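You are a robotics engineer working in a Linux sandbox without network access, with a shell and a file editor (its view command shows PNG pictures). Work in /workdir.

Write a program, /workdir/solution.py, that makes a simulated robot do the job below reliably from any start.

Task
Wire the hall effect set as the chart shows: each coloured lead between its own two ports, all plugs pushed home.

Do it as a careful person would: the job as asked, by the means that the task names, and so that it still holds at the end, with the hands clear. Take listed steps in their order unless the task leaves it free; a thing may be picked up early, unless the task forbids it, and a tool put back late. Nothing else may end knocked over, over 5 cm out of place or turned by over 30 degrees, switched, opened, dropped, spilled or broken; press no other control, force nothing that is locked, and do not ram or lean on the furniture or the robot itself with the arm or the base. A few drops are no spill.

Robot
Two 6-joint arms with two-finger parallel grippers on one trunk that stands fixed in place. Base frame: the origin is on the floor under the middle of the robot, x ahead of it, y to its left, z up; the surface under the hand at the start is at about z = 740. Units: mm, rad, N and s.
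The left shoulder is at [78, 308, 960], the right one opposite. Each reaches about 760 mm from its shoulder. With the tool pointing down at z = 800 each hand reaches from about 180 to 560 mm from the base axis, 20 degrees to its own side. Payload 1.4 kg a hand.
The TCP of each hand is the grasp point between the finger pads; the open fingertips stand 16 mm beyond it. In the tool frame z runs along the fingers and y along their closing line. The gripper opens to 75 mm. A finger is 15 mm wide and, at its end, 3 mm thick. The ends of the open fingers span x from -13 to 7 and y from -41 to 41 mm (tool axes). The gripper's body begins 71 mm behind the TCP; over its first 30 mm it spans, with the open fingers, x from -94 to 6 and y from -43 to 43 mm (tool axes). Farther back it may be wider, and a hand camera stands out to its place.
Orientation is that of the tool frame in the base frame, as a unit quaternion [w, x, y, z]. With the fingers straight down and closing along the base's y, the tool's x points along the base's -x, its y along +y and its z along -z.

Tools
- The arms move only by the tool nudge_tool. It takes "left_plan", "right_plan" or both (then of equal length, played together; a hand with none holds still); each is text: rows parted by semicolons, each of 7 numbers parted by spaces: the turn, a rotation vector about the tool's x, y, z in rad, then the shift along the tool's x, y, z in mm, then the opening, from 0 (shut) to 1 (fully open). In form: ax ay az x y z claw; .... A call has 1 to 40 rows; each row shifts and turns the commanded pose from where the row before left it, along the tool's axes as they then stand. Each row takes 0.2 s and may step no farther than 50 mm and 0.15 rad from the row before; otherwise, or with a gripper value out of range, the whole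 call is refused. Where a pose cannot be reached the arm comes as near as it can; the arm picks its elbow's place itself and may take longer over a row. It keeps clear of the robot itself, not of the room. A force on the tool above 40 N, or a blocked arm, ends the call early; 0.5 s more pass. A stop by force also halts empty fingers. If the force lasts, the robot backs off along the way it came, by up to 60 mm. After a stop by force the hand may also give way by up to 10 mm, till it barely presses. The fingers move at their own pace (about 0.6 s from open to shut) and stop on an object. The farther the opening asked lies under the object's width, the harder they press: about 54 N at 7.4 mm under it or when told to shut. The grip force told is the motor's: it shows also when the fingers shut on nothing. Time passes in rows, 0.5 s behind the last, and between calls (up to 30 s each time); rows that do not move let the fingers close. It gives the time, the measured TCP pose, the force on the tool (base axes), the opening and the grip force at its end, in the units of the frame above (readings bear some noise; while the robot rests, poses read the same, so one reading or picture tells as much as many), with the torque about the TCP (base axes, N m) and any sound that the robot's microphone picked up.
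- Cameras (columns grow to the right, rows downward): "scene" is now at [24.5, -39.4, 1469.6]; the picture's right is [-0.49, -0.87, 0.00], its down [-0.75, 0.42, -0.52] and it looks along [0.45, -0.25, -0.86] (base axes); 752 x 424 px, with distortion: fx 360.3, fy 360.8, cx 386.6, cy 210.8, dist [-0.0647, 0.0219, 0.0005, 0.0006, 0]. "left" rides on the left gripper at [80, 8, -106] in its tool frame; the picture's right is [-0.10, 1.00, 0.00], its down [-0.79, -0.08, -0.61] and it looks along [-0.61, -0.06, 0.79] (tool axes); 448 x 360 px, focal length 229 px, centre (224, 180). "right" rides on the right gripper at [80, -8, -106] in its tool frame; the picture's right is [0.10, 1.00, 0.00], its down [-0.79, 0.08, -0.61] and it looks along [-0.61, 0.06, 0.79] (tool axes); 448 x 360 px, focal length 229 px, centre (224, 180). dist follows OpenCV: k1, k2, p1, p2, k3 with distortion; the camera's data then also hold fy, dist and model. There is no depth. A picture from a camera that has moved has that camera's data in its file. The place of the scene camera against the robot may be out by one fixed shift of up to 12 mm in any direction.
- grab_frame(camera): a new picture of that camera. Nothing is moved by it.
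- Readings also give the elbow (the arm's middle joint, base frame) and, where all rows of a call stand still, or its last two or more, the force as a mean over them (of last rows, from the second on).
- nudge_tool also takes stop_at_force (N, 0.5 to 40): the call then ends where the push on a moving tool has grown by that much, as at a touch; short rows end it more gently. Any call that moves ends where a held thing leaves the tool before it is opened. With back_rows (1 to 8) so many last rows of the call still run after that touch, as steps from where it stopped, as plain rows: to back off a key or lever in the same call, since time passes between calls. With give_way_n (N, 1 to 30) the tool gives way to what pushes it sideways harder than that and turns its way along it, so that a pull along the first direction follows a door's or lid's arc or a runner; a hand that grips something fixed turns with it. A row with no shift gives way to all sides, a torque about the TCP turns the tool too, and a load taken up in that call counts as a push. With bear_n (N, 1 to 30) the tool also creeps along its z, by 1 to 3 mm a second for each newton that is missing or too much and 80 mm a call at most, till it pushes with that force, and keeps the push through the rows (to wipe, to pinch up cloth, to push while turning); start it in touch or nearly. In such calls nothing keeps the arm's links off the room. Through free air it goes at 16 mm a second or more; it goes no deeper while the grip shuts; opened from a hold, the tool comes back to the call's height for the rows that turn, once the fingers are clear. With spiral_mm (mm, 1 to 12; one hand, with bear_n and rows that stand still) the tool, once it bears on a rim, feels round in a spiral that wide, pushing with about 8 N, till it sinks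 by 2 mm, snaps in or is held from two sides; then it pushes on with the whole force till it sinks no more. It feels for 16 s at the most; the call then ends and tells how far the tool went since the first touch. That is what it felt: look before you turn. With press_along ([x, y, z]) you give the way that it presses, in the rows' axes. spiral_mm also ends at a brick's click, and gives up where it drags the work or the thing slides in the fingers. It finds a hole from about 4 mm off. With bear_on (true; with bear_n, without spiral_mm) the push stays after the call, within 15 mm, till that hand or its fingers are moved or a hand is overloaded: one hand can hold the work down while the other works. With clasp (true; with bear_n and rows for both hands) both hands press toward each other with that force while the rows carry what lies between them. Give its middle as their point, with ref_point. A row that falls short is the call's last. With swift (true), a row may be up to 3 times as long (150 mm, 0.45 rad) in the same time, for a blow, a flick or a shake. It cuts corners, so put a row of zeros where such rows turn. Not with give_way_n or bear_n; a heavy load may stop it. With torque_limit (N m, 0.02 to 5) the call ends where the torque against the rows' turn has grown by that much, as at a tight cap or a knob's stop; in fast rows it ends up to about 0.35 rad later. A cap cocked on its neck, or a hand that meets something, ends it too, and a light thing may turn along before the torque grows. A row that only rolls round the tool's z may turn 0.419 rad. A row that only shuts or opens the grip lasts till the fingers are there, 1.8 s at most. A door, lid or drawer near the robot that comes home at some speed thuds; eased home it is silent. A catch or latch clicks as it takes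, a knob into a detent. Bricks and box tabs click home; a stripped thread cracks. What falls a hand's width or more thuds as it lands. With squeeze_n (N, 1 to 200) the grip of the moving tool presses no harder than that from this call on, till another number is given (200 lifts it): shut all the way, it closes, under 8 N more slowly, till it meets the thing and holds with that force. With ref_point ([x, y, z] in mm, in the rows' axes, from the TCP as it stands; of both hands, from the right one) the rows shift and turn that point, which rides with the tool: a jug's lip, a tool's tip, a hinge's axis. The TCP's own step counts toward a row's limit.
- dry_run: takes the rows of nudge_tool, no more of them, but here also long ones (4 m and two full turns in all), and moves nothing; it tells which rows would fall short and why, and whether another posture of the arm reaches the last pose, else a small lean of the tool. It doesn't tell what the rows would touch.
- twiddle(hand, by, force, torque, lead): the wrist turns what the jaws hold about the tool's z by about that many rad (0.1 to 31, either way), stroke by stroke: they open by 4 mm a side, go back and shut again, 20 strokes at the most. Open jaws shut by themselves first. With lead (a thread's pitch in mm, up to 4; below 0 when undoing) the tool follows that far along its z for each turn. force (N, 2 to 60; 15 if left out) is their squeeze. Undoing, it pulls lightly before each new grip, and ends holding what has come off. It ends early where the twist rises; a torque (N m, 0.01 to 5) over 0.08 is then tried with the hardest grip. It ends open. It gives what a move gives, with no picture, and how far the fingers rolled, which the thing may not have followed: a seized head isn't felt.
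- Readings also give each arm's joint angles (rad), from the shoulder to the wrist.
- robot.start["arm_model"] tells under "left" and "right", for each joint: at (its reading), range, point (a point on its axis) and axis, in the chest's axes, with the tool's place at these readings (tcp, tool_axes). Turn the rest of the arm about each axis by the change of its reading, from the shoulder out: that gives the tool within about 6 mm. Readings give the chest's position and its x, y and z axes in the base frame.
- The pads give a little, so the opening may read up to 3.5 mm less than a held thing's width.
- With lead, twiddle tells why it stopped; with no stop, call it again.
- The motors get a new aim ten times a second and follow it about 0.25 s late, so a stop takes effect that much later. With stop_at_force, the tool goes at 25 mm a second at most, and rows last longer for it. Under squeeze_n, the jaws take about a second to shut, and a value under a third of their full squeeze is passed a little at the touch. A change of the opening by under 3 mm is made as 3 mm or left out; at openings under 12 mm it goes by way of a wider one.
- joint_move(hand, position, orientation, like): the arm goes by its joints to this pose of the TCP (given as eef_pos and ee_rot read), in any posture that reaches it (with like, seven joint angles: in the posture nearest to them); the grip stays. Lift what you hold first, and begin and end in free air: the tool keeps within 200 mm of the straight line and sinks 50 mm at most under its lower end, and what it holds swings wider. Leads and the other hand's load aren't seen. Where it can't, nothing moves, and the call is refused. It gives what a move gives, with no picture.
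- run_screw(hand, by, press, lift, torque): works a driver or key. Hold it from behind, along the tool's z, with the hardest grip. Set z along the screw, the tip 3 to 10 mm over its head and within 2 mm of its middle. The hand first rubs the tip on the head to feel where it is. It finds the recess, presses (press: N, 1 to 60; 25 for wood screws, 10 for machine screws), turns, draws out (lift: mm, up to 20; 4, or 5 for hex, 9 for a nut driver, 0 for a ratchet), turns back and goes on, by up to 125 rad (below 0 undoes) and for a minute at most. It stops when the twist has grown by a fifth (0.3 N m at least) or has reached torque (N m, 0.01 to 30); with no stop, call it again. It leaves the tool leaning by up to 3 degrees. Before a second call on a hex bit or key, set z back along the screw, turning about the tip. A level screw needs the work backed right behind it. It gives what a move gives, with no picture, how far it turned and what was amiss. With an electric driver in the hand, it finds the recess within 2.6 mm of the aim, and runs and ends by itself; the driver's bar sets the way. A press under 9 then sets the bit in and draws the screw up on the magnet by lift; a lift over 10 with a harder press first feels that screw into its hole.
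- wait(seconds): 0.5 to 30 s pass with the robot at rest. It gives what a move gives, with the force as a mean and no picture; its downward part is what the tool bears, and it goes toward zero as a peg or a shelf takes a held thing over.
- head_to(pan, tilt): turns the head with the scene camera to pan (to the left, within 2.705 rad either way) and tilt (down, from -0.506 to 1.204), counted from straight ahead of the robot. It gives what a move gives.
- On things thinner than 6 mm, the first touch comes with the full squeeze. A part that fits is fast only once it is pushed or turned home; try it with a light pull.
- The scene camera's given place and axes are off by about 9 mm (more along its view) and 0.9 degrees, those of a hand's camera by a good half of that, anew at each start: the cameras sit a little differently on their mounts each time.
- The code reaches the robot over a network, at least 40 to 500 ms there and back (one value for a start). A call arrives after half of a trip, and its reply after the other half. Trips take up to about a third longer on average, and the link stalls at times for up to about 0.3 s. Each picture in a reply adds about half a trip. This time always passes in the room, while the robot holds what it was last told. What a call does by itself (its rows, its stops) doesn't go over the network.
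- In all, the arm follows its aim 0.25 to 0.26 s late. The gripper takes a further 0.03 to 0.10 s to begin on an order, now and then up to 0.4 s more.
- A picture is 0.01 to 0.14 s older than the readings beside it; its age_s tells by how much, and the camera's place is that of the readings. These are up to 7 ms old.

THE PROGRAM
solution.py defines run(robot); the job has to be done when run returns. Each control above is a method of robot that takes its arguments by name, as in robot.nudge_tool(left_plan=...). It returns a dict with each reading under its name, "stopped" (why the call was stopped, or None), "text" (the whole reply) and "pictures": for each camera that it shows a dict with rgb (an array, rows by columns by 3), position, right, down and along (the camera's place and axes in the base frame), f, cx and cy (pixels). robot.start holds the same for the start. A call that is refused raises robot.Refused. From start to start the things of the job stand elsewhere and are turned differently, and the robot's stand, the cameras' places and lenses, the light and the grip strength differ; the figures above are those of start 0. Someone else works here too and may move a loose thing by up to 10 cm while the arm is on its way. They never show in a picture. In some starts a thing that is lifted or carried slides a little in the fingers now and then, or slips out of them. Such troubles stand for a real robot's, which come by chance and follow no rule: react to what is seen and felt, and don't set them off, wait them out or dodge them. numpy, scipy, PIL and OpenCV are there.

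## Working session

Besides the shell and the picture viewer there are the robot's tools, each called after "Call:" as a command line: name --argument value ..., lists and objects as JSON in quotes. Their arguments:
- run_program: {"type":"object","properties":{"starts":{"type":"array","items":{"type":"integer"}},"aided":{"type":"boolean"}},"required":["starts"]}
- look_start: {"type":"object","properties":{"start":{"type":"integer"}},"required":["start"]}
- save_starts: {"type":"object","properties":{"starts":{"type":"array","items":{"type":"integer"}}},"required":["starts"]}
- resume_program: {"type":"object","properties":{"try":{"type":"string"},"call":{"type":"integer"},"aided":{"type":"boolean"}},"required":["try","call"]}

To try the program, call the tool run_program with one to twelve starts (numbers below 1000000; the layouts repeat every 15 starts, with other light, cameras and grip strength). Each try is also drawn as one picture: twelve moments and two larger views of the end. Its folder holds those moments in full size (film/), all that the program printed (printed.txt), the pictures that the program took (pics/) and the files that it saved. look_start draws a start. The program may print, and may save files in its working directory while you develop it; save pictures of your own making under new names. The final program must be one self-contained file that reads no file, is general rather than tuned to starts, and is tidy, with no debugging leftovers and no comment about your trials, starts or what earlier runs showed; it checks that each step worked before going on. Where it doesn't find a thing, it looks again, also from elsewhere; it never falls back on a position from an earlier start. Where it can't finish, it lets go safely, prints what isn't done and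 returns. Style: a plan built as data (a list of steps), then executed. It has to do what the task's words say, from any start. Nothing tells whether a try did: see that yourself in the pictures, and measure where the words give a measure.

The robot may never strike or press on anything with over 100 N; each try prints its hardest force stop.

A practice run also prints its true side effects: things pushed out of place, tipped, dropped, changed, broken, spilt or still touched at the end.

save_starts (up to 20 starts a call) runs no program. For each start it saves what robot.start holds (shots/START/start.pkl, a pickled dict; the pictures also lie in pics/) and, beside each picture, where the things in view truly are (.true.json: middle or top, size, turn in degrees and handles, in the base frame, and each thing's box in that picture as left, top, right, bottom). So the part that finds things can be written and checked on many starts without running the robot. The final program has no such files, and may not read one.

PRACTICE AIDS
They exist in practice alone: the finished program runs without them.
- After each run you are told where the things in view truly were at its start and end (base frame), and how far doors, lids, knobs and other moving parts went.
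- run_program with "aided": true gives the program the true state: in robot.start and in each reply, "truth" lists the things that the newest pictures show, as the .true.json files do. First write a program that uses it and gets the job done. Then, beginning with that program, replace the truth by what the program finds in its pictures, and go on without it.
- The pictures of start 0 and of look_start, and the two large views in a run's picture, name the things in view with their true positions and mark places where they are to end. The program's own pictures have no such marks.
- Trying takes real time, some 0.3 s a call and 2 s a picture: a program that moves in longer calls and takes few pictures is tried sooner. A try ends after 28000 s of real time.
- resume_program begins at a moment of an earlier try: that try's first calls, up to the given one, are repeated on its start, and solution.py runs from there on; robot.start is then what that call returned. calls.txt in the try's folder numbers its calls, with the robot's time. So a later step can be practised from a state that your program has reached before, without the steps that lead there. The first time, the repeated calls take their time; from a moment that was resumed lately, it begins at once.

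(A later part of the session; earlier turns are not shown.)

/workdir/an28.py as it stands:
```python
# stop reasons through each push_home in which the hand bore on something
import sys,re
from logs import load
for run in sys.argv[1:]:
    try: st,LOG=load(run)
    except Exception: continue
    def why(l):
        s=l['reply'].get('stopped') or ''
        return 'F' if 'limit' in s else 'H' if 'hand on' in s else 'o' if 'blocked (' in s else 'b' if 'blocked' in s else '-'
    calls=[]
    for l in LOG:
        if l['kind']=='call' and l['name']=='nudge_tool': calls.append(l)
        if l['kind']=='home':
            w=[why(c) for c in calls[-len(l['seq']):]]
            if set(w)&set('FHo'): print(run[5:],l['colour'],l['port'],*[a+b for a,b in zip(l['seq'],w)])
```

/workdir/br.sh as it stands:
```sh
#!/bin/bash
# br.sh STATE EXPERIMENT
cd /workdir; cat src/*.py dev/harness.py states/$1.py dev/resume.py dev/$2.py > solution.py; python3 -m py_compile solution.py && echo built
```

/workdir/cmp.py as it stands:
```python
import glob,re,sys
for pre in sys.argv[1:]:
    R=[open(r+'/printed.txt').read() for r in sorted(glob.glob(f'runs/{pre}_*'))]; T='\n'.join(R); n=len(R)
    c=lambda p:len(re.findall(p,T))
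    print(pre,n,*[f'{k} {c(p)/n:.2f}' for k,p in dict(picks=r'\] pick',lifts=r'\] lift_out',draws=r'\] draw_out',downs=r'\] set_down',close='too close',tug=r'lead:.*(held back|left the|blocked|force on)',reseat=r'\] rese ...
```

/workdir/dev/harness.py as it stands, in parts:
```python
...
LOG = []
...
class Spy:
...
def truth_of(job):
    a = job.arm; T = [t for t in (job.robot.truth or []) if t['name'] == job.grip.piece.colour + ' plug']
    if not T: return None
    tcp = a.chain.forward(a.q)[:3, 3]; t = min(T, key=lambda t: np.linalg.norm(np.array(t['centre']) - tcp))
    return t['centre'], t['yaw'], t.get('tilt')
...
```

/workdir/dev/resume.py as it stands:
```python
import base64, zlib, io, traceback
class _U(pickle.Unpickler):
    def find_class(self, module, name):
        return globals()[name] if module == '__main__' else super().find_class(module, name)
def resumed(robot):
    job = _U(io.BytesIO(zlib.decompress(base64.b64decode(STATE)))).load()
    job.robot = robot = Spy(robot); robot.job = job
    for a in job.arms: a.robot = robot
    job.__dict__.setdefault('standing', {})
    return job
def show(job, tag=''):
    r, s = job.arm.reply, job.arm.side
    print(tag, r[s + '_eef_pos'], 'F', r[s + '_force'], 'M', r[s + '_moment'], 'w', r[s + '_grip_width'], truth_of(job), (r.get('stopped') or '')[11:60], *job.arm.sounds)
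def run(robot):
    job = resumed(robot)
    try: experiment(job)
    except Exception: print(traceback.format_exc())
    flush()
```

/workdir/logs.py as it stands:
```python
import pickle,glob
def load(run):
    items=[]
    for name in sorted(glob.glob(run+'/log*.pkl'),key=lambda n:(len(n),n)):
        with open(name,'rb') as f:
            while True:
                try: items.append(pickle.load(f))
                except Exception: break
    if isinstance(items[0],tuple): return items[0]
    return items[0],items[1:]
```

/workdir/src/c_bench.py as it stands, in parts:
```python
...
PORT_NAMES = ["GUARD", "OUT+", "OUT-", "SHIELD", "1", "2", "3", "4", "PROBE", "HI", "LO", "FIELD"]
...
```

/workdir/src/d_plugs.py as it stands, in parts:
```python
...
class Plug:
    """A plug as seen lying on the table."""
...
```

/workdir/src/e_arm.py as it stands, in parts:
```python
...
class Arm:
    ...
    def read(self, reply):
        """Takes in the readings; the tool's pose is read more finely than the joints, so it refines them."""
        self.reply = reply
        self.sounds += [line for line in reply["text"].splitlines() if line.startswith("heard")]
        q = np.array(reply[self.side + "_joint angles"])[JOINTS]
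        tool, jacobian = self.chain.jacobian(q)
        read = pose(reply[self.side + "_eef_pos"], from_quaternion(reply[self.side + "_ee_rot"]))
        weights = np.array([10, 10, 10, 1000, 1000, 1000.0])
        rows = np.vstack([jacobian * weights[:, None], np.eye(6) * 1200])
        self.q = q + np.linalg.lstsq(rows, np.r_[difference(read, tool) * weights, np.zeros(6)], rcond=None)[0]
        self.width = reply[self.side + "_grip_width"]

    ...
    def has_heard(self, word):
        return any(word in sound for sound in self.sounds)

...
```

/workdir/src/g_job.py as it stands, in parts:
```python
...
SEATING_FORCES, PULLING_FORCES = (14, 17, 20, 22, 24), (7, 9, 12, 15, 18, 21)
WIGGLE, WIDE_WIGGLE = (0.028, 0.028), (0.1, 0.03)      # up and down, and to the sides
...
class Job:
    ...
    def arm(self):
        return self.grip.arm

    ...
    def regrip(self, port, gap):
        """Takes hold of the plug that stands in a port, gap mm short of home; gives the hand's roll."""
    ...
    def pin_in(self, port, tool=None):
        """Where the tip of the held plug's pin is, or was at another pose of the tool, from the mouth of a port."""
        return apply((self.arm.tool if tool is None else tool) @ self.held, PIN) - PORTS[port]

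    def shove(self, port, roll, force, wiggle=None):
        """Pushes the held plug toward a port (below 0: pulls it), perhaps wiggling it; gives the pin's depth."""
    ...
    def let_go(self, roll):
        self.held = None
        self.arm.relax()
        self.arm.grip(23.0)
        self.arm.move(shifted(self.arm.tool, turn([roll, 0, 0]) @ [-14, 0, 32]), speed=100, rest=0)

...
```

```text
truly, at the start (base frame, mm): blue lead middle [238.0, 185.0, 741.0]; blue plug middle [329.0, 267.0, 745.0], turned -68.0 degrees; blue plug middle [360.0, 189.0, 745.0], turned -68.0 degrees; red lead middle [347.0, 86.0, 743.0]; red plug middle [460.0, 133.0, 745.0], turned -88.0 degrees; red plug middle [463.0, 48.0, 745.0], turned -88.0 degrees; white lead middle [318.0, -42.0, 743.0]; white plug middle [436.0, 4.0, 745.0], turned -85.0 degrees; white plug middle [428.0, -80.0, 745.0], turned -87.0 degrees; black lead middle [357.0, -64.0, 743.0]; black plug middle [478.0, -45.0, 745.0], turned -102.0 degrees; black plug middle [459.0, -129.0, 745.0], turned -98.0 degrees; yellow lead middle [329.0, -241.0, 743.0]; yellow plug middle [440.0, -190.0, 745.0], turned -86.0 degrees; yellow plug middle [447.0, -275.0, 745.0], turned -86.0 degrees; green lead middle [337.0, -288.0, 743.0]
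truly, at the end (base frame, mm): blue lead middle [436.0, -166.0, 758.0]; blue plug middle [543.0, -78.0, 776.0], turned -90.0 degrees; blue plug middle [543.0, -255.0, 776.0], turned -90.0 degrees; red lead middle [437.0, 146.0, 757.0]; red plug middle [543.0, 235.0, 776.0], turned -90.0 degrees; red plug middle [543.0, 57.0, 776.0], turned -90.0 degrees; white lead middle [436.0, -210.0, 757.0]; white plug middle [543.0, -123.0, 776.0], turned -90.0 degrees; white plug middle [543.0, -300.0, 776.0], turned -90.0 degrees; black lead middle [443.0, 80.0, 758.0]; black plug middle [543.0, 190.0, 776.0], turned -90.0 degrees; black plug middle [543.0, -32.0, 776.0], turned -90.0 degrees; yellow lead middle [443.0, -99.0, 758.0]; yellow plug middle [543.0, 12.0, 776.0], turned -90.0 degrees; yellow plug middle [543.0, -210.0, 776.0], turned -90.0 degrees; green lead middle [437.0, 182.0, 770.0]
                                                                                                                                                                                                                                                                                                                                                                                                                                                                                                                                                                                                                                                                                                                                                                                                                                                                                                                                                                                                                                                                                                                                                                                                                                                                                                                                                                                                                                                                                                                                                    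                                                                                                                                                                                                                                                                                                                                                                                                                                                                                                                                                                                                                                                                                                                                                                                                                                                                                                                                                                                                                  
FILLED 12 time 697 calls 445

start 154: the program ran to its end; ended at 893 s after 517 calls; force stops 2, the hardest at 40 N; side effects: none; picture: runs/050_start154/film.png
truly, at the start (base frame, mm): blue lead middle [286.0, 178.0, 743.0]; blue plug middle [386.0, 239.0, 745.0], turned -79.0 degrees; blue plug middle [413.0, 157.0, 745.0], turned -83.0 degrees; red lead middle [288.0, 158.0, 743.0]; red plug middle [407.0, 188.0, 745.0], turned -96.0 degrees; red plug middle [397.0, 104.0, 745.0], turned -97.0 degrees; white lead middle [302.0, -41.0, 743.0]; white plug middle [379.0, 54.0, 745.0], turned -59.0 degrees; white plug middle [422.0, -20.0, 745.0], turned -59.0 degrees; black lead middle [303.0, -154.0, 743.0]; black plug middle [411.0, -97.0, 745.0], turned -83.0 degrees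; black plug middle [422.0, -182.0, 745.0], turned -84.0 degrees; yellow lead middle [254.0, -212.0, 744.0]; yellow plug middle [376.0, -225.0, 745.0], turned -115.0 degrees; yellow plug middle [338.0, -301.0, 745.0], turned -117.0 degrees; green lead middle [310.0, -406.0, 743.0]
truly, at the end (base frame, mm): blue lead middle [428.0, -233.0, 766.0]; blue plug middle [493.0, -128.0, 776.0], turned -90.0 degrees; blue plug middle [493.0, -305.0, 776.0], turned -90.0 degrees; red lead middle [386.0, 98.0, 758.0]; red plug middle [493.0, 185.0, 776.0], turned -90.0 degrees; red plug middle [493.0, 8.0, 776.0], turned -91.0 degrees; white lead middle [386.0, -261.0, 759.0]; white plug middle [493.0, -173.0, 776.0], turned -90.0 degrees; white plug middle [493.0, -350.0, 776.0], turned -90.0 degrees; black lead middle [393.0, 28.0, 756.0]; black plug middle [493.0, 140.0, 776.0], turned -90.0 degrees; black plug middle [493.0, -83.0, 776.0], turned -90.0 degrees; yellow lead middle [394.0, -148.0, 756.0]; yellow plug middle [493.0, -38.0, 776.0], turned -90.0 degrees; yellow plug middle [493.0, -260.0, 776.0], turned -90.0 degrees; green lead middle [389.0, 148.0, 767.0]
                                                                                                                                                                                                                                                                                                                                                                                                                                                                                                                                                                                                                                                                                                                                                                                                                                                                                                                                                                                                                                                                                                                                                                                                                                                         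                                                                                                                                                                                                                                                                                                                                                                                                                                                                                                                                                                                                                                                                                                                                                                                                                                                                                                                                                                                                                                                                                                                                                                                                                                                                                                             
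FILLED 12 time 893 calls 517

start 155: the program ran to its end; ended at 1060 s after 504 calls; force stops 0; side effects: none; picture: runs/050_start155/film.png
truly, at the start (base frame, mm): blue lead middle [289.0, 232.0, 743.0]; blue plug middle [400.0, 283.0, 745.0], turned -86.0 degrees; blue plug middle [406.0, 198.0, 745.0], turned -86.0 degrees; red lead middle [384.0, 87.0, 743.0]; red plug middle [494.0, 139.0, 745.0], turned -85.0 degrees; red plug middle [501.0, 54.0, 745.0], turned -85.0 degrees; white lead middle [329.0, -9.0, 743.0]; white plug middle [447.0, 21.0, 745.0], turned -96.0 degrees; white plug middle [438.0, -63.0, 745.0], turned -96.0 degrees; black lead middle [368.0, -184.0, 743.0]; black plug middle [487.0, -153.0, 745.0], turned -96.0 degrees; black plug middle [478.0, -239.0, 745.0], turned -96.0 degrees; yellow lead middle [283.0, -214.0, 743.0]; yellow plug middle [404.0, -196.0, 745.0], turned -102.0 degrees; yellow plug middle [386.0, -279.0, 745.0], turned -102.0 degrees; green lead middle [331.0, -481.0, 743.0]
truly, at the end (base frame, mm): blue lead middle [458.0, -271.0, 772.0]; blue plug middle [543.0, -178.0, 776.0], turned -90.0 degrees; blue plug middle [543.0, -355.0, 776.0], turned 90.0 degrees; red lead middle [471.0, 50.0, 771.0]; red plug middle [543.0, 135.0, 776.0], turned -90.0 degrees; red plug middle [543.0, -43.0, 776.0], turned 90.0 degrees; white lead middle [443.0, -325.0, 763.0]; white plug middle [543.0, -400.0, 776.0], turned 90.0 degrees; white plug middle [543.0, -223.0, 776.0], turned -90.0 degrees; black lead middle [445.0, -16.0, 762.0]; black plug middle [543.0, -133.0, 776.0], turned -90.0 degrees; black plug middle [543.0, 90.0, 776.0], turned 90.0 degrees; yellow lead middle [443.0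, -202.0, 759.0]; yellow plug middle [543.0, -88.0, 776.0], turned -90.0 degrees; yellow plug middle [543.0, -310.0, 776.0], turned -90.0 degrees; green lead middle [451.0, 97.0, 768.0]
                                                                                                                                                                                                                                                                                                                                                                                                                                                                                                                                                                                                                                                                                                                                                                                                                                                                                                                                                                                                                                                                                                                                                                                                                                                                                                                                                                                                                                                                                                                                                                                                                                                                                                                                                                                                                                                                                                                                                                                                                                                                                                                                                                                                                                                                                                      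                                                                                                                                                                                                                                                               
FILLED 12 time 1059 calls 504

start 156: the program ran to its end; ended at 864 s after 477 calls; force stops 0; side effects: none; picture: runs/050_start156/film.png
truly, at the start (base frame, mm): blue lead middle [305.0, 314.0, 741.0]; blue plug middle [425.0, 287.0, 745.0], turned -124.0 degrees; blue plug middle [379.0, 218.0, 745.0], turned -120.0 degrees; red lead middle [329.0, 182.0, 743.0]; red plug middle [451.0, 176.0, 745.0], turned -112.0 degrees; red plug middle [417.0, 98.0, 745.0], turned -113.0 degrees; white lead middle [322.0, 11.0, 743.0]; white plug middle [441.0, 38.0, 745.0], turned -97.0 degrees; white plug middle [430.0, -46.0, 745.0], turned -97.0 degrees; black lead middle [316.0, -164.0, 743.0]; black plug middle [432.0, -124.0, 745.0], turned -91.0 degrees; black plug middle [430.0, -209.0, 745.0], turned -91.0 degrees; yellow lead middle [273.0, -330.0, 743.0]; yellow plug middle [390.0, -293.0, 745.0], turned -93.0 degrees; yellow plug middle [386.0, -378.0, 745.0], turned -93.0 degrees; green lead middle [363.0, -535.0, 743.0]
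truly, at the end (base frame, mm): blue lead middle [406.0, -272.0, 762.0]; blue plug middle [493.0, -355.0, 776.0], turned -90.0 degrees; blue plug middle [493.0, -178.0, 776.0], turned -90.0 degrees; red lead middle [387.0, 49.0, 756.0]; red plug middle [493.0, 135.0, 776.0], turned -90.0 degrees; red plug middle [493.0, -43.0, 776.0], turned -90.0 degrees; white lead middle [386.0, -312.0, 758.0]; white plug middle [493.0, -223.0, 776.0], turned -90.0 degrees; white plug middle [493.0, -400.0, 776.0], turned -90.0 degrees; black lead middle [393.0, -24.0, 757.0]; black plug middle [493.0, 90.0, 776.0], turned -90.0 degrees; black plug middle [493.0, -133.0, 776.0], turned -90.0 degrees; yellow lead middle [396.0, -193.0, 760.0]; yellow plug middle [493.0, -310.0, 776.0], turned -90.0 degrees; yellow plug middle [493.0, -88.0, 776.0], turned 90.0 degrees; green lead middle [407.0, 101.0, 764.0]
                                                                                                                                                                                                                                                                                                                                                                                                                                                                                                                                                                                                                                                                                                                                                                                                                                                                                                                                                                                                                                                                                                                                                                                                                                                                                                                                                                                                                                                                                                                                                 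                                                                                                                                                                                                                                                                                                                                                                                                                                                                                                                                                                                                                                                                                                                                                                                                                                                                                                                                                                                                                     
FILLED 12 time 864 calls 477

start 157: the program ran to its end; ended at 1028 s after 587 calls; force stops 5, the hardest at 40 N; side effects: none; picture: runs/050_start157/film.png
truly, at the start (base frame, mm): blue lead middle [279.0, 204.0, 742.0]; blue plug middle [399.0, 251.0, 745.0], turned -81.0 degrees; blue plug middle [388.0, 168.0, 745.0], turned -89.0 degrees; red lead middle [281.0, 96.0, 743.0]; red plug middle [398.0, 115.0, 745.0], turned -101.0 degrees; red plug middle [389.0, 35.0, 745.0], turned -101.0 degrees; white lead middle [327.0, -113.0, 743.0]; white plug middle [400.0, -14.0, 745.0], turned -58.0 degrees; white plug middle [446.0, -88.0, 745.0], turned -57.0 degrees; black lead middle [316.0, -195.0, 743.0]; black plug middle [430.0, -159.0, 745.0], turned -94.0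 degrees; black plug middle [430.0, -235.0, 745.0], turned -90.0 degrees; yellow lead middle [387.0, -378.0, 743.0]; yellow plug middle [461.0, -281.0, 745.0], turned -58.0 degrees; yellow plug middle [507.0, -353.0, 745.0], turned -58.0 degrees; green lead middle [382.0, -553.0, 743.0]
truly, at the end (base frame, mm): blue lead middle [436.0, -268.0, 759.0]; blue plug middle [543.0, -178.0, 776.0], turned -90.0 degrees; blue plug middle [543.0, -355.0, 776.0], turned -90.0 degrees; red lead middle [437.0, 49.0, 755.0]; red plug middle [543.0, 135.0, 776.0], turned -90.0 degrees; red plug middle [543.0, -43.0, 776.0], turned -90.0 degrees; white lead middle [437.0, -311.0, 756.0]; white plug middle [543.0, -223.0, 776.0], turned -90.0 degrees; white plug middle [543.0, -400.0, 776.0], turned -90.0 degrees; black lead middle [444.0, -21.0, 759.0]; black plug middle [543.0, -133.0, 776.0], turned 90.0 degrees; black plug middle [543.0, 90.0, 776.0], turned 90.0 degrees; yellow lead middle [443.0, -199.0, 757.0]; yellow plug middle [543.0, -88.0, 776.0], turned -90.0 degrees; yellow plug middle [543.0, -310.0, 776.0], turned -90.0 degrees; green lead middle [455.0, 100.0, 767.0]
                                                                                                                                                                                                                                                                                                                                                                                                                                                                                                                                                                                                                                                                                                                                                                                                                                                                                                                                                                                                                                                                                                                                                                                                                                                  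                                                                                                                                                                                                                                                                                                                                                                                                                                                                                                                                                                                                                                                                                                                                                                                                                                                                                                                                                                                                                                                                                                                                                                                                                                                                                                                   
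FILLED 12 time 1028 calls 587

start 158: the program ran to its end; ended at 1018 s after 558 calls; force stops 0; side effects: none; picture: runs/050_start158/film.png
truly, at the start (base frame, mm): blue lead middle [336.0, 244.0, 744.0]; blue plug middle [427.0, 331.0, 745.0], turned -65.0 degrees; blue plug middle [455.0, 248.0, 746.0], turned -64.0 degrees; red lead middle [386.0, 180.0, 743.0]; red plug middle [508.0, 211.0, 745.0], turned -94.0 degrees; red plug middle [492.0, 128.0, 745.0], turned -95.0 degrees; white lead middle [354.0, 108.0, 743.0]; white plug middle [471.0, 74.0, 745.0], turned -125.0 degrees; white plug middle [422.0, 6.0, 745.0], turned -126.0 degrees; black lead middle [379.0, -113.0, 743.0]; black plug middle [492.0, -65.0, 745.0], turned -87.0 degrees; black plug middle [496.0, -150.0, 745.0], turned -87.0 degrees; yellow lead middle [261.0, -199.0, 743.0]; yellow plug middle [372.0, -146.0, 746.0], turned -86.0 degrees; yellow plug middle [378.0, -235.0, 745.0], turned -86.0 degrees; green lead middle [319.0, -302.0, 743.0]
truly, at the end (base frame, mm): blue lead middle [438.0, -210.0, 769.0]; blue plug middle [543.0, -128.0, 776.0], turned -90.0 degrees; blue plug middle [543.0, -305.0, 776.0], turned 90.0 degrees; red lead middle [437.0, 97.0, 755.0]; red plug middle [543.0, 185.0, 776.0], turned -90.0 degrees; red plug middle [543.0, 7.0, 776.0], turned -90.0 degrees; white lead middle [459.0, -251.0, 761.0]; white plug middle [543.0, -350.0, 776.0], turned -90.0 degrees; white plug middle [543.0, -173.0, 776.0], turned -90.0 degrees; black lead middle [467.0, 30.0, 768.0]; black plug middle [543.0, -82.0, 776.0], turned -90.0 degrees; black plug middle [543.0, 140.0, 776.0], turned -89.0 degrees; yellow lead middle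 [443.0, -149.0, 759.0]; yellow plug middle [543.0, -38.0, 776.0], turned -90.0 degrees; yellow plug middle [543.0, -260.0, 776.0], turned -90.0 degrees; green lead middle [465.0, 144.0, 767.0]
                                                                                                                                                                                                                                                                                                                                                                                                                                                                                                                                                                                                                                                                                                                                                                                                                                                                                                                                                                                                                                                                                                                                                                                                                                                                                                                                                                                                                                                                                                                                                                                                                                                                                                                                                                                                                                                                                                                                                                                                                                                                                                                                                                                                                                                                                              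                                                                                                                                                                                                                                                                       
FILLED 12 time 1017 calls 558

start 159: the program ran to its end; ended at 893 s after 506 calls; force stops 0; side effects: none; picture: runs/050_start159/film.png
truly, at the start (base frame, mm): blue lead middle [322.0, 158.0, 743.0]; blue plug middle [443.0, 170.0, 745.0], turned -105.0 degrees; blue plug middle [422.0, 88.0, 745.0], turned -105.0 degrees; red lead middle [327.0, 26.0, 743.0]; red plug middle [445.0, 35.0, 745.0], turned -106.0 degrees; red plug middle [427.0, -51.0, 745.0], turned -108.0 degrees; white lead middle [374.0, -60.0, 743.0]; white plug middle [483.0, -8.0, 745.0], turned -90.0 degrees; white plug middle [492.0, -93.0, 745.0], turned -86.0 degrees; black lead middle [307.0, -151.0, 743.0]; black plug middle [428.0, -139.0, 745.0], turned -105.0 degrees; black plug middle [406.0, -222.0, 745.0], turned -105.0 degrees; yellow lead middle [259.0, -248.0, 743.0]; yellow plug middle [362.0, -181.0, 746.0], turned -77.0 degrees; yellow plug middle [380.0, -264.0, 745.0], turned -77.0 degrees; green lead middle [308.0, -372.0, 743.0]
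truly, at the end (base frame, mm): blue lead middle [437.0, -265.0, 763.0]; blue plug middle [543.0, -355.0, 776.0], turned 89.0 degrees; blue plug middle [543.0, -178.0, 776.0], turned -90.0 degrees; red lead middle [436.0, 45.0, 757.0]; red plug middle [543.0, 135.0, 776.0], turned -90.0 degrees; red plug middle [543.0, -43.0, 776.0], turned -90.0 degrees; white lead middle [437.0, -316.0, 762.0]; white plug middle [543.0, -400.0, 776.0], turned 90.0 degrees; white plug middle [543.0, -223.0, 776.0], turned -90.0 degrees; black lead middle [443.0, -20.0, 759.0]; black plug middle [543.0, 90.0, 776.0], turned -90.0 degrees; black plug middle [543.0, -133.0, 776.0], turned -90.0 degrees; yellow lead middle [441.0, -199.0, 766.0]; yellow plug middle [543.0, -88.0, 776.0], turned -90.0 degrees; yellow plug middle [543.0, -310.0, 776.0], turned -90.0 degrees; green lead middle [436.0, 92.0, 758.0]
                                                                                                                                                                                                                                                                                                                                                                                                                                                                                                                                                                                                                                                                                                                                                                                                                                                                                                                                                                                                                                                                                                                                                                                                                                                                                                                                                                                                                                                                                                                                                   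                                                                                                                                                                                                                                                                                                                                                                                                                                                                                                                                                                                                                                                                                                                                                                                                                                                                                                                                                                                                                   
FILLED 12 time 893 calls 506
```

```bash
cd /workdir && cat src/*.py > solution.py; python3 an24.py 050; python3 cmp.py 038 050 2>&1 | tail -30; for r in runs/050_*; do echo "== ${r:9}"; grep -v "^    \(try\|home\|gaps\|held\|astray\)\|^\[.*\(pick\|insert\|lift_out\|set_down\)\|^ *$" $r/printed.txt | cut -c1-130; done | head -150
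```

```text
green 31 unseen 0 [-0.38 -0.33 -0.25 -0.25 -0.24 -0.23 -0.23 -0.19 -0.18 -0.18 -0.17 -0.17
 -0.16 -0.16 -0.15 -0.11 -0.1  -0.05 -0.03 -0.02 -0.01  0.01  0.02  0.04
  0.11  0.12  0.17  0.21  0.41  0.45  0.7 ]
0 150 unseen 0 ('pct 50 80 90 95 99', array([0.04, 0.42, 0.63, 0.88, 1.02]))
1 2 unseen 0 [0.24 0.84]
left short []
again 13
050_start151 LO 1 home 14:13.1(-2) 17:13.2(-2) 20:13.8!(-2) 20:14.0!(-1)
050_start157 OUT+ 1 home 14:13.8(-3) 17:15.1(-2) 20:16.8!(0) 20:16.3!(-1)
038 12 picks 15.92 lifts 4.92 draws 1.00 downs 1.33 close 1.08 tug 0.17 reseat 0.08 over 0.17 clear 0.00 thud 0.00 again 0.75 trouble 2.00 time [705, 764, 776, 791, 804, 836, 847, 856, 995, 1014, 1023, 1198]
050 12 picks 15.33 lifts 4.67 draws 0.92 downs 1.25 close 1.00 tug 0.00 reseat 0.67 over 0.00 clear 0.00 thud 0.00 again 1.08 trouble 2.08 time [697, 814, 833, 856, 864, 871, 893, 893, 1017, 1028, 1059, 1196]
== start148
[551 #331] draw_out right blue cord at -201, -270, turned 0 tilt 0.25 back False cost 7.1 lead 60 plug [-147. -270.]
    pull -3:13.1 STAYS 
green lead: the plug stands in port GUARD short of home
[728 #433] reseat 0
[780 #460] press_again 5
FILLED 12 time 856 calls 498
== start149
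blue lead: the blue plug at -170, -258, turned -41 lies too close to another cord
[757 #464] press_again 8
FILLED 12 time 814 calls 493
== start150
    356 stopped in row 2 (right hand): the force on the tool passed its limit at 40 N (the readings are from
white lead: the white plug at -68, -164, turned 8 lies too close to another cord
[682 #404] draw_out right white cord at -198, -225, turned 0 tilt 0.25 back False cost 6.7 lead 70 plug [-135. -225.]
[760 #450] press_again 5
FILLED 12 time 833 calls 486
== start151
    72 stopped in row 2 (left hand): the force on the tool passed its limit at 40 N (the readings are from 
    89 stopped in row 8 (left hand): the force on the tool passed its limit at 40 N (the readings are from 
    pull -3:16.2(-4) STAYS ([489.0, 185.0, 776.0], -89.0, 89)
red lead: the plug stands in port OUT+ short of home
[137 #95] reseat 1
    106 stopped in row 8 (left hand): the force on the tool passed its limit at 40 N (the readings are from 
    pull -7:15.4(-5) -9:-55.6(22) OUT ([415.0, 196.0, 749.0], -89.0, 74)
    127 stopped in row 8 (left hand): the force on the tool passed its limit at 40 N (the readings are from 
    pull -3:16.4(-4) STAYS ([489.0, 185.0, 776.0], -90.0, 89)
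red lead: the plug stands in port OUT+ short of home
[210 #133] reseat 1
[437 #266] draw_out right yellow cord at -179, -15, turned 0 tilt 0.25 back False cost 6.6 lead 60 plug [-125.  -15.]
    pull -3:-20.7(4) OUT ([449.0, -306.0, 782.0], 95.0, 85)
    pull -3:-24.4(1) OUT ([448.0, -307.0, 777.0], 95.0, 85)
    pull -3:-23.0(2) OUT ([448.0, -306.0, 780.0], 95.0, 85)
    pull -3:-23.7(2) OUT ([447.0, -307.0, 776.0], 95.0, 85)
    look #422 fit 0.49 pitch -1 pin [ 0.4 -0.1 -1.1] sock 2 ([445.0, -305.0, 779.0], 87.0, 93) 9.4
blue lead: the plug did not go into port LO as it was held
    MOVED #461 blue LO None -> [492.0, -305.0, 775.0]
[994 #599] press_again 1
[1046 #626] press_again 5
[1100 #653] press_again 7
[1153 #680] press_again 10
    MOVED #685 blue LO 492.0 -> [493.0, -305.0, 776.0]
FILLED 12 time 1196 calls 702
== start152
[262 #159] draw_out left black cord at -179, 150, turned 0 tilt 0.25 back False cost 7.1 lead 60 plug [-125.  150.]
[807 #451] press_again 7
FILLED 12 time 871 calls 480
== start153
    184 stopped in row 2 (right hand): the force on the tool passed its limit at 40 N (the readings are from
    pull -3:14.6(-3) STAYS ([540.0, -255.0, 776.0], -90.0, 91)
blue lead: the plug stands in port LO short of home
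[624 #404] reseat 10
FILLED 12 time 697 calls 445
== start154
    60 stopped in row 2 (right hand): the force on the tool passed its limit at 40 N (the readings are from
    pull -3:12.1(-5) STAYS ([488.0, 141.0, 776.0], -92.0, 91)
black lead: the plug stands in port OUT- short of home
[229 #143] reseat 2
    281 stopped in row 1 (left hand): the force on the tool passed its limit at 40 N (the readings are from 
green lead: the green plug at -166, 213, turned 67 lies too close to another cord
[625 #369] draw_out right green cord at -181, 202, turned 57 tilt 0.25 back False cost 7.1 lead 90 plug [-138.  270.]
[832 #486] press_again 8
FILLED 12 time 893 calls 517
== start155
blue lead: the plug did not go into port 4 as it was held
blue lead: the blue plug at -150, 7, turned -2 lies too close to another cord
blue lead: the blue plug at -149, 8, turned -2 lies too close to another cord
[819 #395] draw_out right blue cord at -170, -90, turned 0 tilt 0.25 back False cost 7.1 lead 60 plug [-116.  -90.]
blue lead: the blue plug at -131, 10, turned 96 lies too close to another cord
blue lead: the blue plug at -132, 10, turned 96 lies too close to another cord
[934 #446] draw_out right blue cord at -179, -240, turned 0 tilt 0.25 back False cost 7.4 lead 70 plug [-116. -240.]
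FILLED 12 time 1059 calls 504
== start156
[776 #434] press_again 0
FILLED 12 time 864 calls 477
== start157
    89 stopped in row 8 (left hand): the force on the tool passed its limit at 40 N (the readings are from 
    pull -3:17.5(-5) STAYS ([538.0, 135.0, 776.0], -90.0, 89)
red lead: the plug stands in port OUT+ short of home
[146 #95] reseat 1
    106 stopped in row 8 (left hand): the force on the tool passed its limit at 40 N (the readings are from 
    pull -7:15.7(-3) -9:15.2(-4) -12:-72.5(7) OUT ([450.0, 147.0, 748.0], -94.0, 77)
    126 stopped in row 15 (left hand): the force on the tool passed its limit at 40 N (the readings are from
    pull -3:14.8(-4) STAYS ([539.0, 135.0, 776.0], -90.0, 90)
red lead: the plug stands in port OUT+ short of home
[221 #132] reseat 1
    143 stopped in row 7 (left hand): the force on the tool passed its limit at 40 N (the readings are from 
    MOVED #145 red OUT+ None -> [542.0, 135.0, 776.0]
black lead: the black plug at -147, 126, turned 26 lies too close to another cord
[386 #221] draw_out right black cord at -206, 45, turned 0 tilt 0.25 back False cost 7.0 lead 80 plug [-134.   45.]
white lead: the white plug at -129, -136, turned -1 lies too close to another cord
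[556 #325] draw_out right white cord at -211, -225, turned 0 tilt 0.25 back False cost 6.6 lead 70 plug [-148. -225.]
    392 stopped in row 2 (left hand): the force on the tool passed its limit at 40 N (the readings are from 
[900 #521] press_again 1
    MOVED #526 red OUT+ 542.0 -> [543.0, 135.0, 776.0]
[970 #558] press_again 8
FILLED 12 time 1028 calls 587
== start158
    pull -3:14.6(-5) STAYS ([538.0, -349.0, 776.0], -91.0, 89)
white lead: the plug stands in port FIELD short of home
[202 #121] reseat 11
green lead: right arm cannot reach [-127.  169.  465.]
green lead: the green plug at -191, 141, turned 129 lies too close to another cord
green lead: the green plug at -190, 139, turned 129 lies too close to another cord
yellow lead: the yellow plug at -66, -88, turned -37 is not there
[932 #514] press_again 5
FILLED 12 time 1017 calls 558
== start159
black lead: the black plug at -166, -99, turned -71 is not there
[566 #327] draw_out left black cord at -224, 93, turned -26 tilt 0.25 back False cost 7.9 lead 110 plug [-135.   50.]
black lead: the black plug at -173, 57, turned -58 lies too close to another cord
[640 #364] draw_out left black cord at -183, 15, turned 0 tilt 0.25 back False cost 6.5 lead 60 plug [-129.   15.]
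FILLED 12 time 893 calls 506
```

```bash
cd /workdir && python3 an28.py runs/050_*; grep -n "" runs/050_start151/printed.txt | sed -n 1,32p | cut -c1-200;  grep -n "" runs/050_start157/printed.txt | sed -n 1,32p | cut -c1-200
```

```text
050_start151 red 1 14:11.1(-5)b 17:13.3(-4)b 20:16.2(-3)H 22:15.9(-3)F
050_start151 red 1 14:15.5(-4)b 17:15.7(-4)b 20:16.3(-4)H 22:15.7(-4)F
050_start151 red 1 14:13.9(-5)b 17:14.1(-4)b 20:15.7(-3)b 22:16.2(-2)H 24:15.8(-2)F
050_start151 blue 7 14:13.7!(0)b 14:13.5!(0)H
050_start151 blue 10 14:13.1(-2)H 17:13.2(-2)H 20:13.8!(-2)H 20:14.0!(-1)H
050_start152 blue 7 14:15.7!(0)H 14:15.6!(0)H
050_start156 green 0 14:15.1!H 14:15.0!H
050_start157 red 1 14:13.2(-4)b 17:16.8(-4)b 20:16.9(-5)H 22:16.8(-5)F
050_start157 red 1 14:13.9(-5)b 17:14.2(-4)b 20:16.4(-2)b 22:16.3(-2)F
050_start157 red 1 14:12.4(-4)b 17:13.0(-4)b 20:14.5(-3)F
050_start157 red 1 14:13.8(-3)b 17:15.1(-2)b 20:16.8!(0)H 20:16.3!(-1)F
1:[50 #47] pick right white plug at -101, 26, turned -2 tilt 0.5 back False cost 1.1
2:[64 #54] lift_out [ -88.35 -277.87  465.  ]
3:[77 #57] set_down right white plug at -127, -360, turned 0 tilt 0.5 back False cost 1.1
4:[87 #66] pick left red plug at -122, 269, turned 17 tilt 0.5 back False cost 1.0
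5:    72 stopped in row 2 (left hand): the force on the tool passed its limit at 40 N (the readings are from 
6:[102 #75] insert 1
7:    try OUT+ #78 fit 0.49 pitch -0 pin [-0.9 -0.4 -2. ] sock 3 roll 0.0 touch [ 1.6 -0.2  0.6] ([479.0, 184.0, 775.0], -89.0, 90) 3:3.1(-12) 11:7.0(-7) IN
8:    89 stopped in row 8 (left hand): the force on the tool passed its limit at 40 N (the readings are from 
9:    home 14:11.1(-5) 17:13.3(-4) 20:16.2(-3) 22:15.9(-3) UNSEATED
10:    pull -3:16.2(-4) STAYS ([489.0, 185.0, 776.0], -89.0, 89)
11:red lead: the plug stands in port OUT+ short of home
12:[137 #95] reseat 1
13:    106 stopped in row 8 (left hand): the force on the tool passed its limit at 40 N (the readings are from 
14:    home 14:15.5(-4) 17:15.7(-4) 20:16.3(-4) 22:15.7(-4) UNSEATED
15:    pull -7:15.4(-5) -9:-55.6(22) OUT ([415.0, 196.0, 749.0], -89.0, 74)
16:[172 #111] insert 1
17:    try OUT+ #114 fit 0.52 pitch -1 pin [-2.   0.1 -6.6] sock 3 roll 0.0 touch [ 3.5  0.4 -1. ] ([477.0, 185.0, 776.0], -90.0, 90) 3:6.3(-12) 11:11.4(-6) IN
18:    127 stopped in row 8 (left hand): the force on the tool passed its limit at 40 N (the readings are from 
19:    home 14:13.9(-5) 17:14.1(-4) 20:15.7(-3) 22:16.2(-2) 24:15.8(-2) UNSEATED
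20:    pull -3:16.4(-4) STAYS ([489.0, 185.0, 776.0], -90.0, 89)
21:red lead: the plug stands in port OUT+ short of home
22:[210 #133] reseat 1
23:    home 14:11.3(-3) 17:13.7!(-1) 17:14.5!(0)
24:[241 #149] pick left red plug at -86, 177, turned 0 tilt 0.5 back False cost 0.9
25:[253 #156] insert 4
26:    try 1 #159 fit 0.57 pitch 0 pin [-0.6 -0.2 -1. ] sock 5 roll 0.0 touch [ 1.3 -0.4  0.7] ([478.0, 7.0, 775.0], -89.0, 89) 3:3.0(-12) 11:9.1(-6) IN
27:    home 14:10.7(-4) 17:11.1(-4) 20:15.4!(0) 20:15.5!(0)
28:[289 #179] pick right black plug at -148, -113, turned -1 tilt 0.5 back False cost 0.9
29:[302 #186] lift_out [-81.13 189.86 465.  ]
30:[314 #189] insert 6
31:    try 3 #191 fit 0.50 pitch -1 pin [ 0.4  0.7 -1.6] sock 3 roll 0.0 touch [2.2 1.  0.4] ([480.0, -82.0, 776.0], -91.0, 90) 3:3.7(-11) 11:8.8(-5) IN
32:    home 14:14.1!(0) 14:14.0!(0)
1:[55 #47] pick right white plug at -116, 21, turned 31 tilt 0.5 back False cost 0.7
2:[70 #54] lift_out [-126.89   15.43  465.  ]
3:[79 #57] set_down right white plug at -164, -270, turned 0 tilt 0.5 back False cost 0.7
4:[91 #66] pick left red plug at -166, 227, turned -10 tilt 0.5 back False cost 0.9
5:[105 #73] insert 1
6:    try OUT+ #76 fit 0.50 pitch 0 pin [-0.4  0.1 -0.6] sock 3 roll 0.0 touch [1.8 0.6 2.3] ([530.0, 135.0, 777.0], -90.0, 88) 3:1.5(-13) 11:2.8(-10) 13W:10.4(-5) IN
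7:    89 stopped in row 8 (left hand): the force on the tool passed its limit at 40 N (the readings are from 
8:    home 14:13.2(-4) 17:16.8(-4) 20:16.9(-5) 22:16.8(-5) UNSEATED
9:    pull -3:17.5(-5) STAYS ([538.0, 135.0, 776.0], -90.0, 89)
10:red lead: the plug stands in port OUT+ short of home
11:[146 #95] reseat 1
12:    106 stopped in row 8 (left hand): the force on the tool passed its limit at 40 N (the readings are from 
13:    home 14:13.9(-5) 17:14.2(-4) 20:16.4(-2) 22:16.3(-2) UNSEATED
14:    pull -7:15.7(-3) -9:15.2(-4) -12:-72.5(7) OUT ([450.0, 147.0, 748.0], -94.0, 77)
15:[185 #112] insert 1
16:    try OUT+ #115 fit 0.44 pitch 0 pin [-1.9 -0.2 -1.9] sock 3 roll 0.0 touch [ 2.  -0.8 -0.5] ([527.0, 133.0, 775.0], -89.0, 94) 3:4.0(-13) 11:5.6(-11) 13W:12.4(-5) IN
17:    126 stopped in row 15 (left hand): the force on the tool passed its limit at 40 N (the readings are from
18:    home 14:12.4(-4) 17:13.0(-4) 20:14.5(-3) UNSEATED
19:    pull -3:14.8(-4) STAYS ([539.0, 135.0, 776.0], -90.0, 90)
20:red lead: the plug stands in port OUT+ short of home
21:[221 #132] reseat 1
22:    143 stopped in row 7 (left hand): the force on the tool passed its limit at 40 N (the readings are from 
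23:    home 14:13.8(-3) 17:15.1(-2) 20:16.8!(0) 20:16.3!(-1)
24:    MOVED #145 red OUT+ None -> [542.0, 135.0, 776.0]
25:[256 #150] pick right red plug at -163, 126, turned -45 tilt 0.5 back False cost 1.5
26:[270 #157] insert 4
27:    try 1 #160 fit 0.62 pitch 1 pin [-0.9  0.1  0.2] sock 5 roll 0.0 touch [ 1.9  0.9 -0.4] ([528.0, -42.0, 775.0], -90.0, 90) 3:4.7(-12) 11:10.0(-6) IN
28:    home 14:11.9(-4) 17:16.3!(0) 17:16.0!(0)
29:[303 #178] pick right black plug at -98, -82, turned -23 tilt 0.5 back False cost 1.0
30:[317 #185] lift_out [-86.13 171.1  465.  ]
31:[328 #188] insert 6
32:    astray #191 right now [-2. -1. -1.]
```

```bash
cd /workdir && cat > an29.py <<'EOF'
# grip force of a try, and the slip of plugs in the fingers while they are pushed home
import sys,re,numpy as np
from logs import load
for run in sys.argv[1:]:
    try: st,LOG=load(run)
    except Exception: continue
    G={s:[l['reply'][s+'_gripper_force'] for l in LOG if l['kind']=='call' and s+'_gripper_force' in l['reply'] and 8<l['reply'][s+'_grip_width']<11] for s in('left','right')}
    slips=[]; last=None
    for l in LOG:
        if l['kind']=='push': last=l['seq'][0]
        if l['kind']=='home':
            v=[(float(m[1])-int(m[2])) for s in l['seq'] if (m:=re.match(r'\d+W?:([\d.-]+)!?\((-?\d+)\)',s))]
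            if len(v)>1: slips.append(round(v[-1]-v[0]))
    print(run[5:],*[f'{np.median(g):.0f}' for g in G.values() if g],'slips',sorted(slips))
EOF
python3 an29.py runs/050_* runs/038_* runs/034_*; sed -n 1,60p src/c_bench.py | grep -n "BOX_HEIGHT\|ROW_END\|PORT_HEIGHT" ; grep -n "FINGER_END\|FINGER_ROOT\|^PALM\|^FINGER_TIP\|BETWEEN_TIPS =\|PIN_TIP\b.*=\|BOOT_END.*=" src/[a-d]*.py | head -20
```

```text
050_start148 53 53 slips [0, 0, 0, 0, 0, 0, 0, 0, 0, 0]
050_start149 55 55 slips [-1, 0, 0, 0, 0, 0, 0, 0, 0, 0]
050_start150 54 54 slips [-1, 0, 0, 0, 0, 0, 0, 0, 0, 0]
050_start151 57 57 slips [-1, 0, 0, 0, 0, 0, 0, 0, 0, 0, 0, 0, 0, 0, 0, 1, 3]
050_start152 53 53 slips [-1, 0, 0, 0, 0, 0, 0, 0, 2, 3]
050_start153 54 54 slips [0, 0, 0, 0, 0, 0, 0, 0, 0, 0, 0]
050_start154 60 60 slips [-1, 0, 0, 0, 0, 0, 0, 0, 0, 0, 1]
050_start155 55 55 slips [0, 0, 0, 0, 0, 0, 0, 0, 0, 3]
050_start156 55 55 slips [0, 0, 0, 0, 0, 0, 0, 0, 0, 1]
050_start157 50 50 slips [-1, 0, 0, 0, 0, 0, 0, 0, 0, 0, 0, 1, 5]
050_start158 55 55 slips [-1, -1, -1, 0, 0, 0, 0, 0, 0, 0, 0]
050_start159 52 52 slips [0, 0, 0, 0, 0, 0, 0, 0, 0, 1]
038_start112 50 50 slips [-1, -1, -1, 0, 0, 0, 0, 0, 3, 3]
038_start113 55 55 slips [-2, -1, 0, 0, 0, 0, 0, 0, 2, 3]
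038_start114 52 52 slips [-2, -1, -1, -1, -1, 0, 0, 0, 0, 0]
038_start115 50 50 slips [-1, -1, 0, 0, 0, 0, 0, 0, 1, 2]
038_start116 53 53 slips [-1, 0, 0, 0, 0, 0, 0, 0, 1, 3]
038_start117 51 51 slips [-1, 0, 0, 0, 0, 0, 0, 0, 0, 2]
038_start118 53 53 slips [-1, -1, -1, -1, -1, 0, 0, 0, 0, 0]
038_start119 55 55 slips [-1, -1, 0, 0, 0, 0, 0, 0, 0, 0, 0]
038_start120 54 54 slips [-1, -1, -1, 0, 0, 0, 0, 0, 0, 3]
038_start121 57 57 slips [-1, -1, -1, -1, 0, 0, 0, 1, 2, 2]
038_start122 53 53 slips [-2, -1, -1, 0, 0, 0, 0, 0, 0, 1]
038_start123 54 54 slips [-1, -1, -1, -1, 0, 0, 0, 1, 1, 2]
034_start88 53 53 slips [-1, -1, 0, 0, 0, 0, 0, 0, 0, 0]
034_start89 55 55 slips [-2, -1, -1, 0, 0, 0, 0, 0, 2, 2]
034_start90 54 54 slips [-1, -1, -1, 0, 0, 0, 0, 0, 0, 0, 1]
034_start91 57 57 slips [0, 0, 0, 0, 0, 0, 0, 0, 0, 2]
034_start92 53 53 slips [-1, -1, -1, 0, 0, 0, 0, 0, 1, 2, 2]
034_start93 54 54 slips [-1, -1, -1, 0, 0, 0, 0, 0, 0, 1, 2]
034_start94 60 60 slips [-1, 0, 0, 0, 0, 0, 0, 0, 0, 0]
034_start95 55 55 slips [-1, -1, -1, -1, -1, -1, 0, 0, 0, 1]
034_start96 55 55 slips [-1, -1, 0, 0, 0, 0, 0, 0, 1, 3]
034_start97 50 50 slips [-1, 0, 0, 0, 0, 0, 0, 0, 0, 1]
034_start98 55 55 slips [-1, 0, 0, 0, 1, 1, 1, 2, 2, 2]
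034_start99 52 52 slips [-1, -1, -1, -1, -1, 0, 0, 0, 0, 3]
6:TABLE_HEIGHT, BOX_HEIGHT, BOX_DEPTH, ROW_END, PORT_HEIGHT = 740.0, 70.0, 100.0, 325.0, 35.0
9:PORTS = grid([0], [290, 245, 200, 112.5, 67.5, 22.5, -22.5, -67.5, -112.5, -200, -245, -290], [PORT_HEIGHT])
21:    patches = [(grid([5, 50, 95], stage[np.abs(stage) > 45], [BOX_HEIGHT]), -0.8),
23:               (grid([5, 13, 55], sides, [BOX_HEIGHT]), 1.2),
24:               (grid([25, 45, 75, 95], [-320, -170, 170, 320], [BOX_HEIGHT]), 1.2),
27:               (grid([106], sides, [BOX_HEIGHT]), 0.0),
28:               (grid([5, 25, 45, 75, 95], [-330, 330], [BOX_HEIGHT]), 0.0),
29:               (grid([25, 45, 75], [-160, -150, 150, 160], [BOX_HEIGHT]), -0.3)]
src/c_bench.py:115:FINGER_TIP = np.array([6.0, 1.2, 16.0])
src/c_bench.py:116:BETWEEN_TIPS = FINGER_TIP * [1, 0, 1]
src/c_bench.py:118:FINGER_END = np.vstack([[[6, 0, 16], [6, 2.4, 16], [-5, 0, 16], [-5, 2.4, 16]], FINGER_WAIST])
src/c_bench.py:119:FINGER_ROOT = np.vstack([FINGER_WAIST, [[7, 24, -53], [6, 25, -64], [6, 0, -64], [-66, 0, -64]]])
src/c_bench.py:120:PALM = grid([-94.0, 6], [-43.0, 43], [-101.0, -62])
src/c_bench.py:139:    fingers = [on_finger(part, opening, way) for part in (FINGER_END, FINGER_ROOT) for way in (-1, 1)]
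src/c_bench.py:149:        shape = outline_mask(view, [on_finger(FINGER_END, opening, way)], 4, (column - 9, row - 5), (80, 76))
src/d_plugs.py:6:SLEEVE_RADIUS, SLEEVE_END, PIN_TIP, BOOT_END = 5.5, 15.0, 31.0, -25.0
```

```bash
cd /workdir && grep -n "widths" src/*.py; for s in "050_151 95 keep/src_050" "050_157 95 keep/src_050"; do (timeout 560 python3 replay.py $s 2>&1 | tail -2 | cut -c1-200; echo "done $s") & done; wait
cat > mkstates.py <<'EOF'
import sys
out='STATES = [\n'
for n in sys.argv[2:]:
    s=open(f'states/{n}.py').read().split(' = ',1)[1].strip()
    out+=f'({n!r},0,{s}),\n'
open(f'states/{sys.argv[1]}.py','w').write(out+']\n')
EOF
python3 mkstates.py stuck 050_151_95 050_157_95
cat > dev/x6.py <<'EOF'
def resumed(robot):
    jobs = [(n, f, _U(io.BytesIO(zlib.decompress(base64.b64decode(s)))).load()) for n, f, s in STATES]
    n, f, job = min(jobs, key=lambda j: np.linalg.norm(np.subtract(j[2].arm.reply[j[2].arm.side + '_eef_pos'], robot.start[j[2].arm.side + '_eef_pos'])))
    job.robot = robot = Spy(robot); robot.job = job; print(n)
    for a in job.arms: a.robot = robot
    return job
def experiment(job):
    port, = job.standing
    Plug.widths = (2, 12)
    roll = job.regrip(port, 5 + 20)
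    print(PORT_NAMES[port], roll, job.pin_in(port), job.arm.width, truth_of(job))
    job.robot.grab_frame(camera=job.arm.side)
    for force in SEATING_FORCES:
        d = job.shove(port, roll, force, WIGGLE); print(force, round(d, 1), truth_of(job), job.arm.width, job.arm.sounds, job.arm.stop[28:60])
        if job.arm.has_heard('snap'): break
    d = job.shove(port, roll, force, WIGGLE); print(force, round(d, 1), truth_of(job), job.arm.width, job.arm.sounds, job.arm.stop[28:60])
    job.robot.grab_frame(camera=job.arm.side)
    job.let_go(roll); print(truth_of(job))
EOF
./br.sh stuck x6
```

```text
src/d_plugs.py:175:    widths = (8.0, 11.6)          # what the opening reads with it held
src/d_plugs.py:213:    name, radius, widths = "cord", CORD_RADIUS, (0.45, 4.6)
src/g_job.py:323:        if not expected.widths[0] < width < expected.widths[1]:
src/g_job.py:336:        return self.held is not None and self.arm.opening == 0 and self.arm.width > self.grip.piece.widths[0] / 2
src/g_job.py:441:        if arm.width < Plug.widths[0]:
src/g_job.py:522:        return self.arm.width > Plug.widths[0] and max(fit, 0) >= least_fit
red lead: the plug stands in port OUT+ short of home
set() red plug at -118, 267, turned 17 left
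done 050_151 95 keep/src_050
red lead: the plug stands in port OUT+ short of home
set() red plug at -162, 226, turned -11 left
done 050_157 95 keep/src_050
built
```

Call:
resume_program --try "050_start151" --call 95 --aided true

```text
start 151: the program ran to its end; ended at 169 s after 17 calls; force stops 2, the hardest at 40 N; side effects: none; picture: runs/051_start151/film.png
truly, at the start (base frame, mm): blue lead middle [303.0, 270.0, 743.0]; blue plug middle [404.0, 339.0, 745.0], turned -76.0 degrees; blue plug middle [424.0, 256.0, 745.0], turned -76.0 degrees; red lead middle [293.0, 134.0, 743.0]; red plug middle [390.0, 207.0, 745.0], turned -74.0 degrees; red plug middle [414.0, 125.0, 745.0], turned -74.0 degrees; white lead middle [299.0, 14.0, 743.0]; white plug middle [415.0, 51.0, 745.0], turned -93.0 degrees; white plug middle [412.0, -34.0, 745.0], turned -93.0 degrees; black lead middle [253.0, -126.0, 743.0]; black plug middle [370.0, -88.0, 745.0], turned -92.0 degrees; black plug middle [366.0, -173.0, 745.0], turned -92.0 degrees; yellow lead middle [321.0, -278.0, 743.0]; yellow plug middle [438.0, -242.0, 745.0], turned -93.0 degrees; yellow plug middle [433.0, -327.0, 745.0], turned -93.0 degrees; green lead middle [328.0, -394.0, 743.0]
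truly, at the end (base frame, mm): blue lead middle [303.0, 270.0, 743.0]; blue plug middle [404.0, 339.0, 745.0], turned -76.0 degrees; blue plug middle [424.0, 256.0, 745.0], turned -76.0 degrees; red lead middle [347.0, 169.0, 751.0]; red plug middle [493.0, 185.0, 776.0], turned -90.0 degrees; red plug middle [415.0, 124.0, 745.0], turned -74.0 degrees; white lead middle [251.0, -430.0, 744.0]; white plug middle [335.0, -355.0, 749.0], turned -65.0 degrees; white plug middle [380.0, -422.0, 746.0], turned -79.0 degrees; black lead middle [253.0, -126.0, 743.0]; black plug middle [370.0, -88.0, 745.0], turned -92.0 degrees; black plug middle [366.0, -173.0, 745.0], turned -92.0 degrees; yellow lead middle [321.0, -278.0, 743.0]; yellow plug middle [438.0, -242.0, 745.0], turned -93.0 degrees; yellow plug middle [433.0, -327.0, 745.0], turned -93.0 degrees; green lead middle [328.0, -394.0, 743.0]
050_151_95
OUT+ -0.0 [-5.27 -0.32  3.08] 9.4 ([489.0, 184.0, 776.0], -89.0, 89)
14 -5.3 ([489.0, 185.0, 776.0], -90.0, 90) 9.4 [] ): the arm was blocked; the comm
17 -5.1 ([489.0, 185.0, 776.0], -90.0, 90) 9.4 [] ): the arm was blocked; the comm
20 -1.1 ([493.0, 185.0, 776.0], -90.0, 90) 9.4 ['heard: snap'] ): the arm was blocked; the comm
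20 -1.0 ([493.0, 185.0, 776.0], -90.0, 90) 9.4 ['heard: snap'] ): the arm was blocked; the comm
([493.0, 185.0, 776.0], -90.0, 90)
```

Call:
resume_program --try "050_start157" --call 95 --aided true

```text
start 157: the program ran to its end; ended at 184 s after 19 calls; force stops 1, the hardest at 40 N; side effects: none; picture: runs/052_start157/film.png
truly, at the start (base frame, mm): blue lead middle [279.0, 204.0, 742.0]; blue plug middle [399.0, 251.0, 745.0], turned -81.0 degrees; blue plug middle [388.0, 168.0, 745.0], turned -89.0 degrees; red lead middle [281.0, 96.0, 743.0]; red plug middle [398.0, 115.0, 745.0], turned -101.0 degrees; red plug middle [389.0, 35.0, 745.0], turned -101.0 degrees; white lead middle [327.0, -113.0, 743.0]; white plug middle [400.0, -14.0, 745.0], turned -58.0 degrees; white plug middle [446.0, -88.0, 745.0], turned -57.0 degrees; black lead middle [316.0, -195.0, 743.0]; black plug middle [430.0, -159.0, 745.0], turned -94.0 degrees; black plug middle [430.0, -235.0, 745.0], turned -90.0 degrees; yellow lead middle [387.0, -378.0, 743.0]; yellow plug middle [461.0, -281.0, 745.0], turned -58.0 degrees; yellow plug middle [507.0, -353.0, 745.0], turned -58.0 degrees; green lead middle [382.0, -553.0, 743.0]
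truly, at the end (base frame, mm): blue lead middle [279.0, 204.0, 742.0]; blue plug middle [399.0, 251.0, 745.0], turned -81.0 degrees; blue plug middle [388.0, 168.0, 745.0], turned -89.0 degrees; red lead middle [388.0, 139.0, 754.0]; red plug middle [543.0, 135.0, 776.0], turned -90.0 degrees; red plug middle [397.0, 16.0, 746.0], turned -141.0 degrees; white lead middle [284.0, -249.0, 743.0]; white plug middle [357.0, -94.0, 746.0], turned -56.0 degrees; white plug middle [391.0, -380.0, 746.0], turned -116.0 degrees; black lead middle [388.0, -135.0, 743.0]; black plug middle [465.0, -193.0, 746.0], turned 67.0 degrees; black plug middle [415.0, -248.0, 746.0], turned 3.0 degrees; yellow lead middle [387.0, -378.0, 743.0]; yellow plug middle [461.0, -281.0, 745.0], turned -58.0 degrees; yellow plug middle [507.0, -353.0, 745.0], turned -58.0 degrees; green lead middle [382.0, -553.0, 743.0]
050_157_95
OUT+ -0.0 [-4.92 -0.05  3.57] 9.4 ([537.0, 134.0, 776.0], -89.0, 90)
14 -4.9 ([538.0, 135.0, 776.0], -89.0, 91) 9.6 [] ): the arm was blocked; the comm
17 -3.9 ([539.0, 135.0, 775.0], -89.0, 91) 9.6 [] ): the arm was blocked; the comm
20 -3.7 ([539.0, 135.0, 776.0], -90.0, 91) 9.6 [] ): the arm was blocked; the comm
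22 0.4 ([543.0, 135.0, 776.0], -90.0, 90) 9.6 ['heard: snap'] ): the arm was blocked; the comm
22 0.9 ([543.0, 135.0, 776.0], -90.0, 90) 9.6 ['heard: snap'] ): the arm was blocked; the comm
([543.0, 135.0, 776.0], -90.0, 90)
```

```bash
cd /workdir && sed -i 's/job.regrip(port, 5 + 20)/job.regrip(port, 18)/' dev/x6.py && ./br.sh stuck x6
```

```text
built
```

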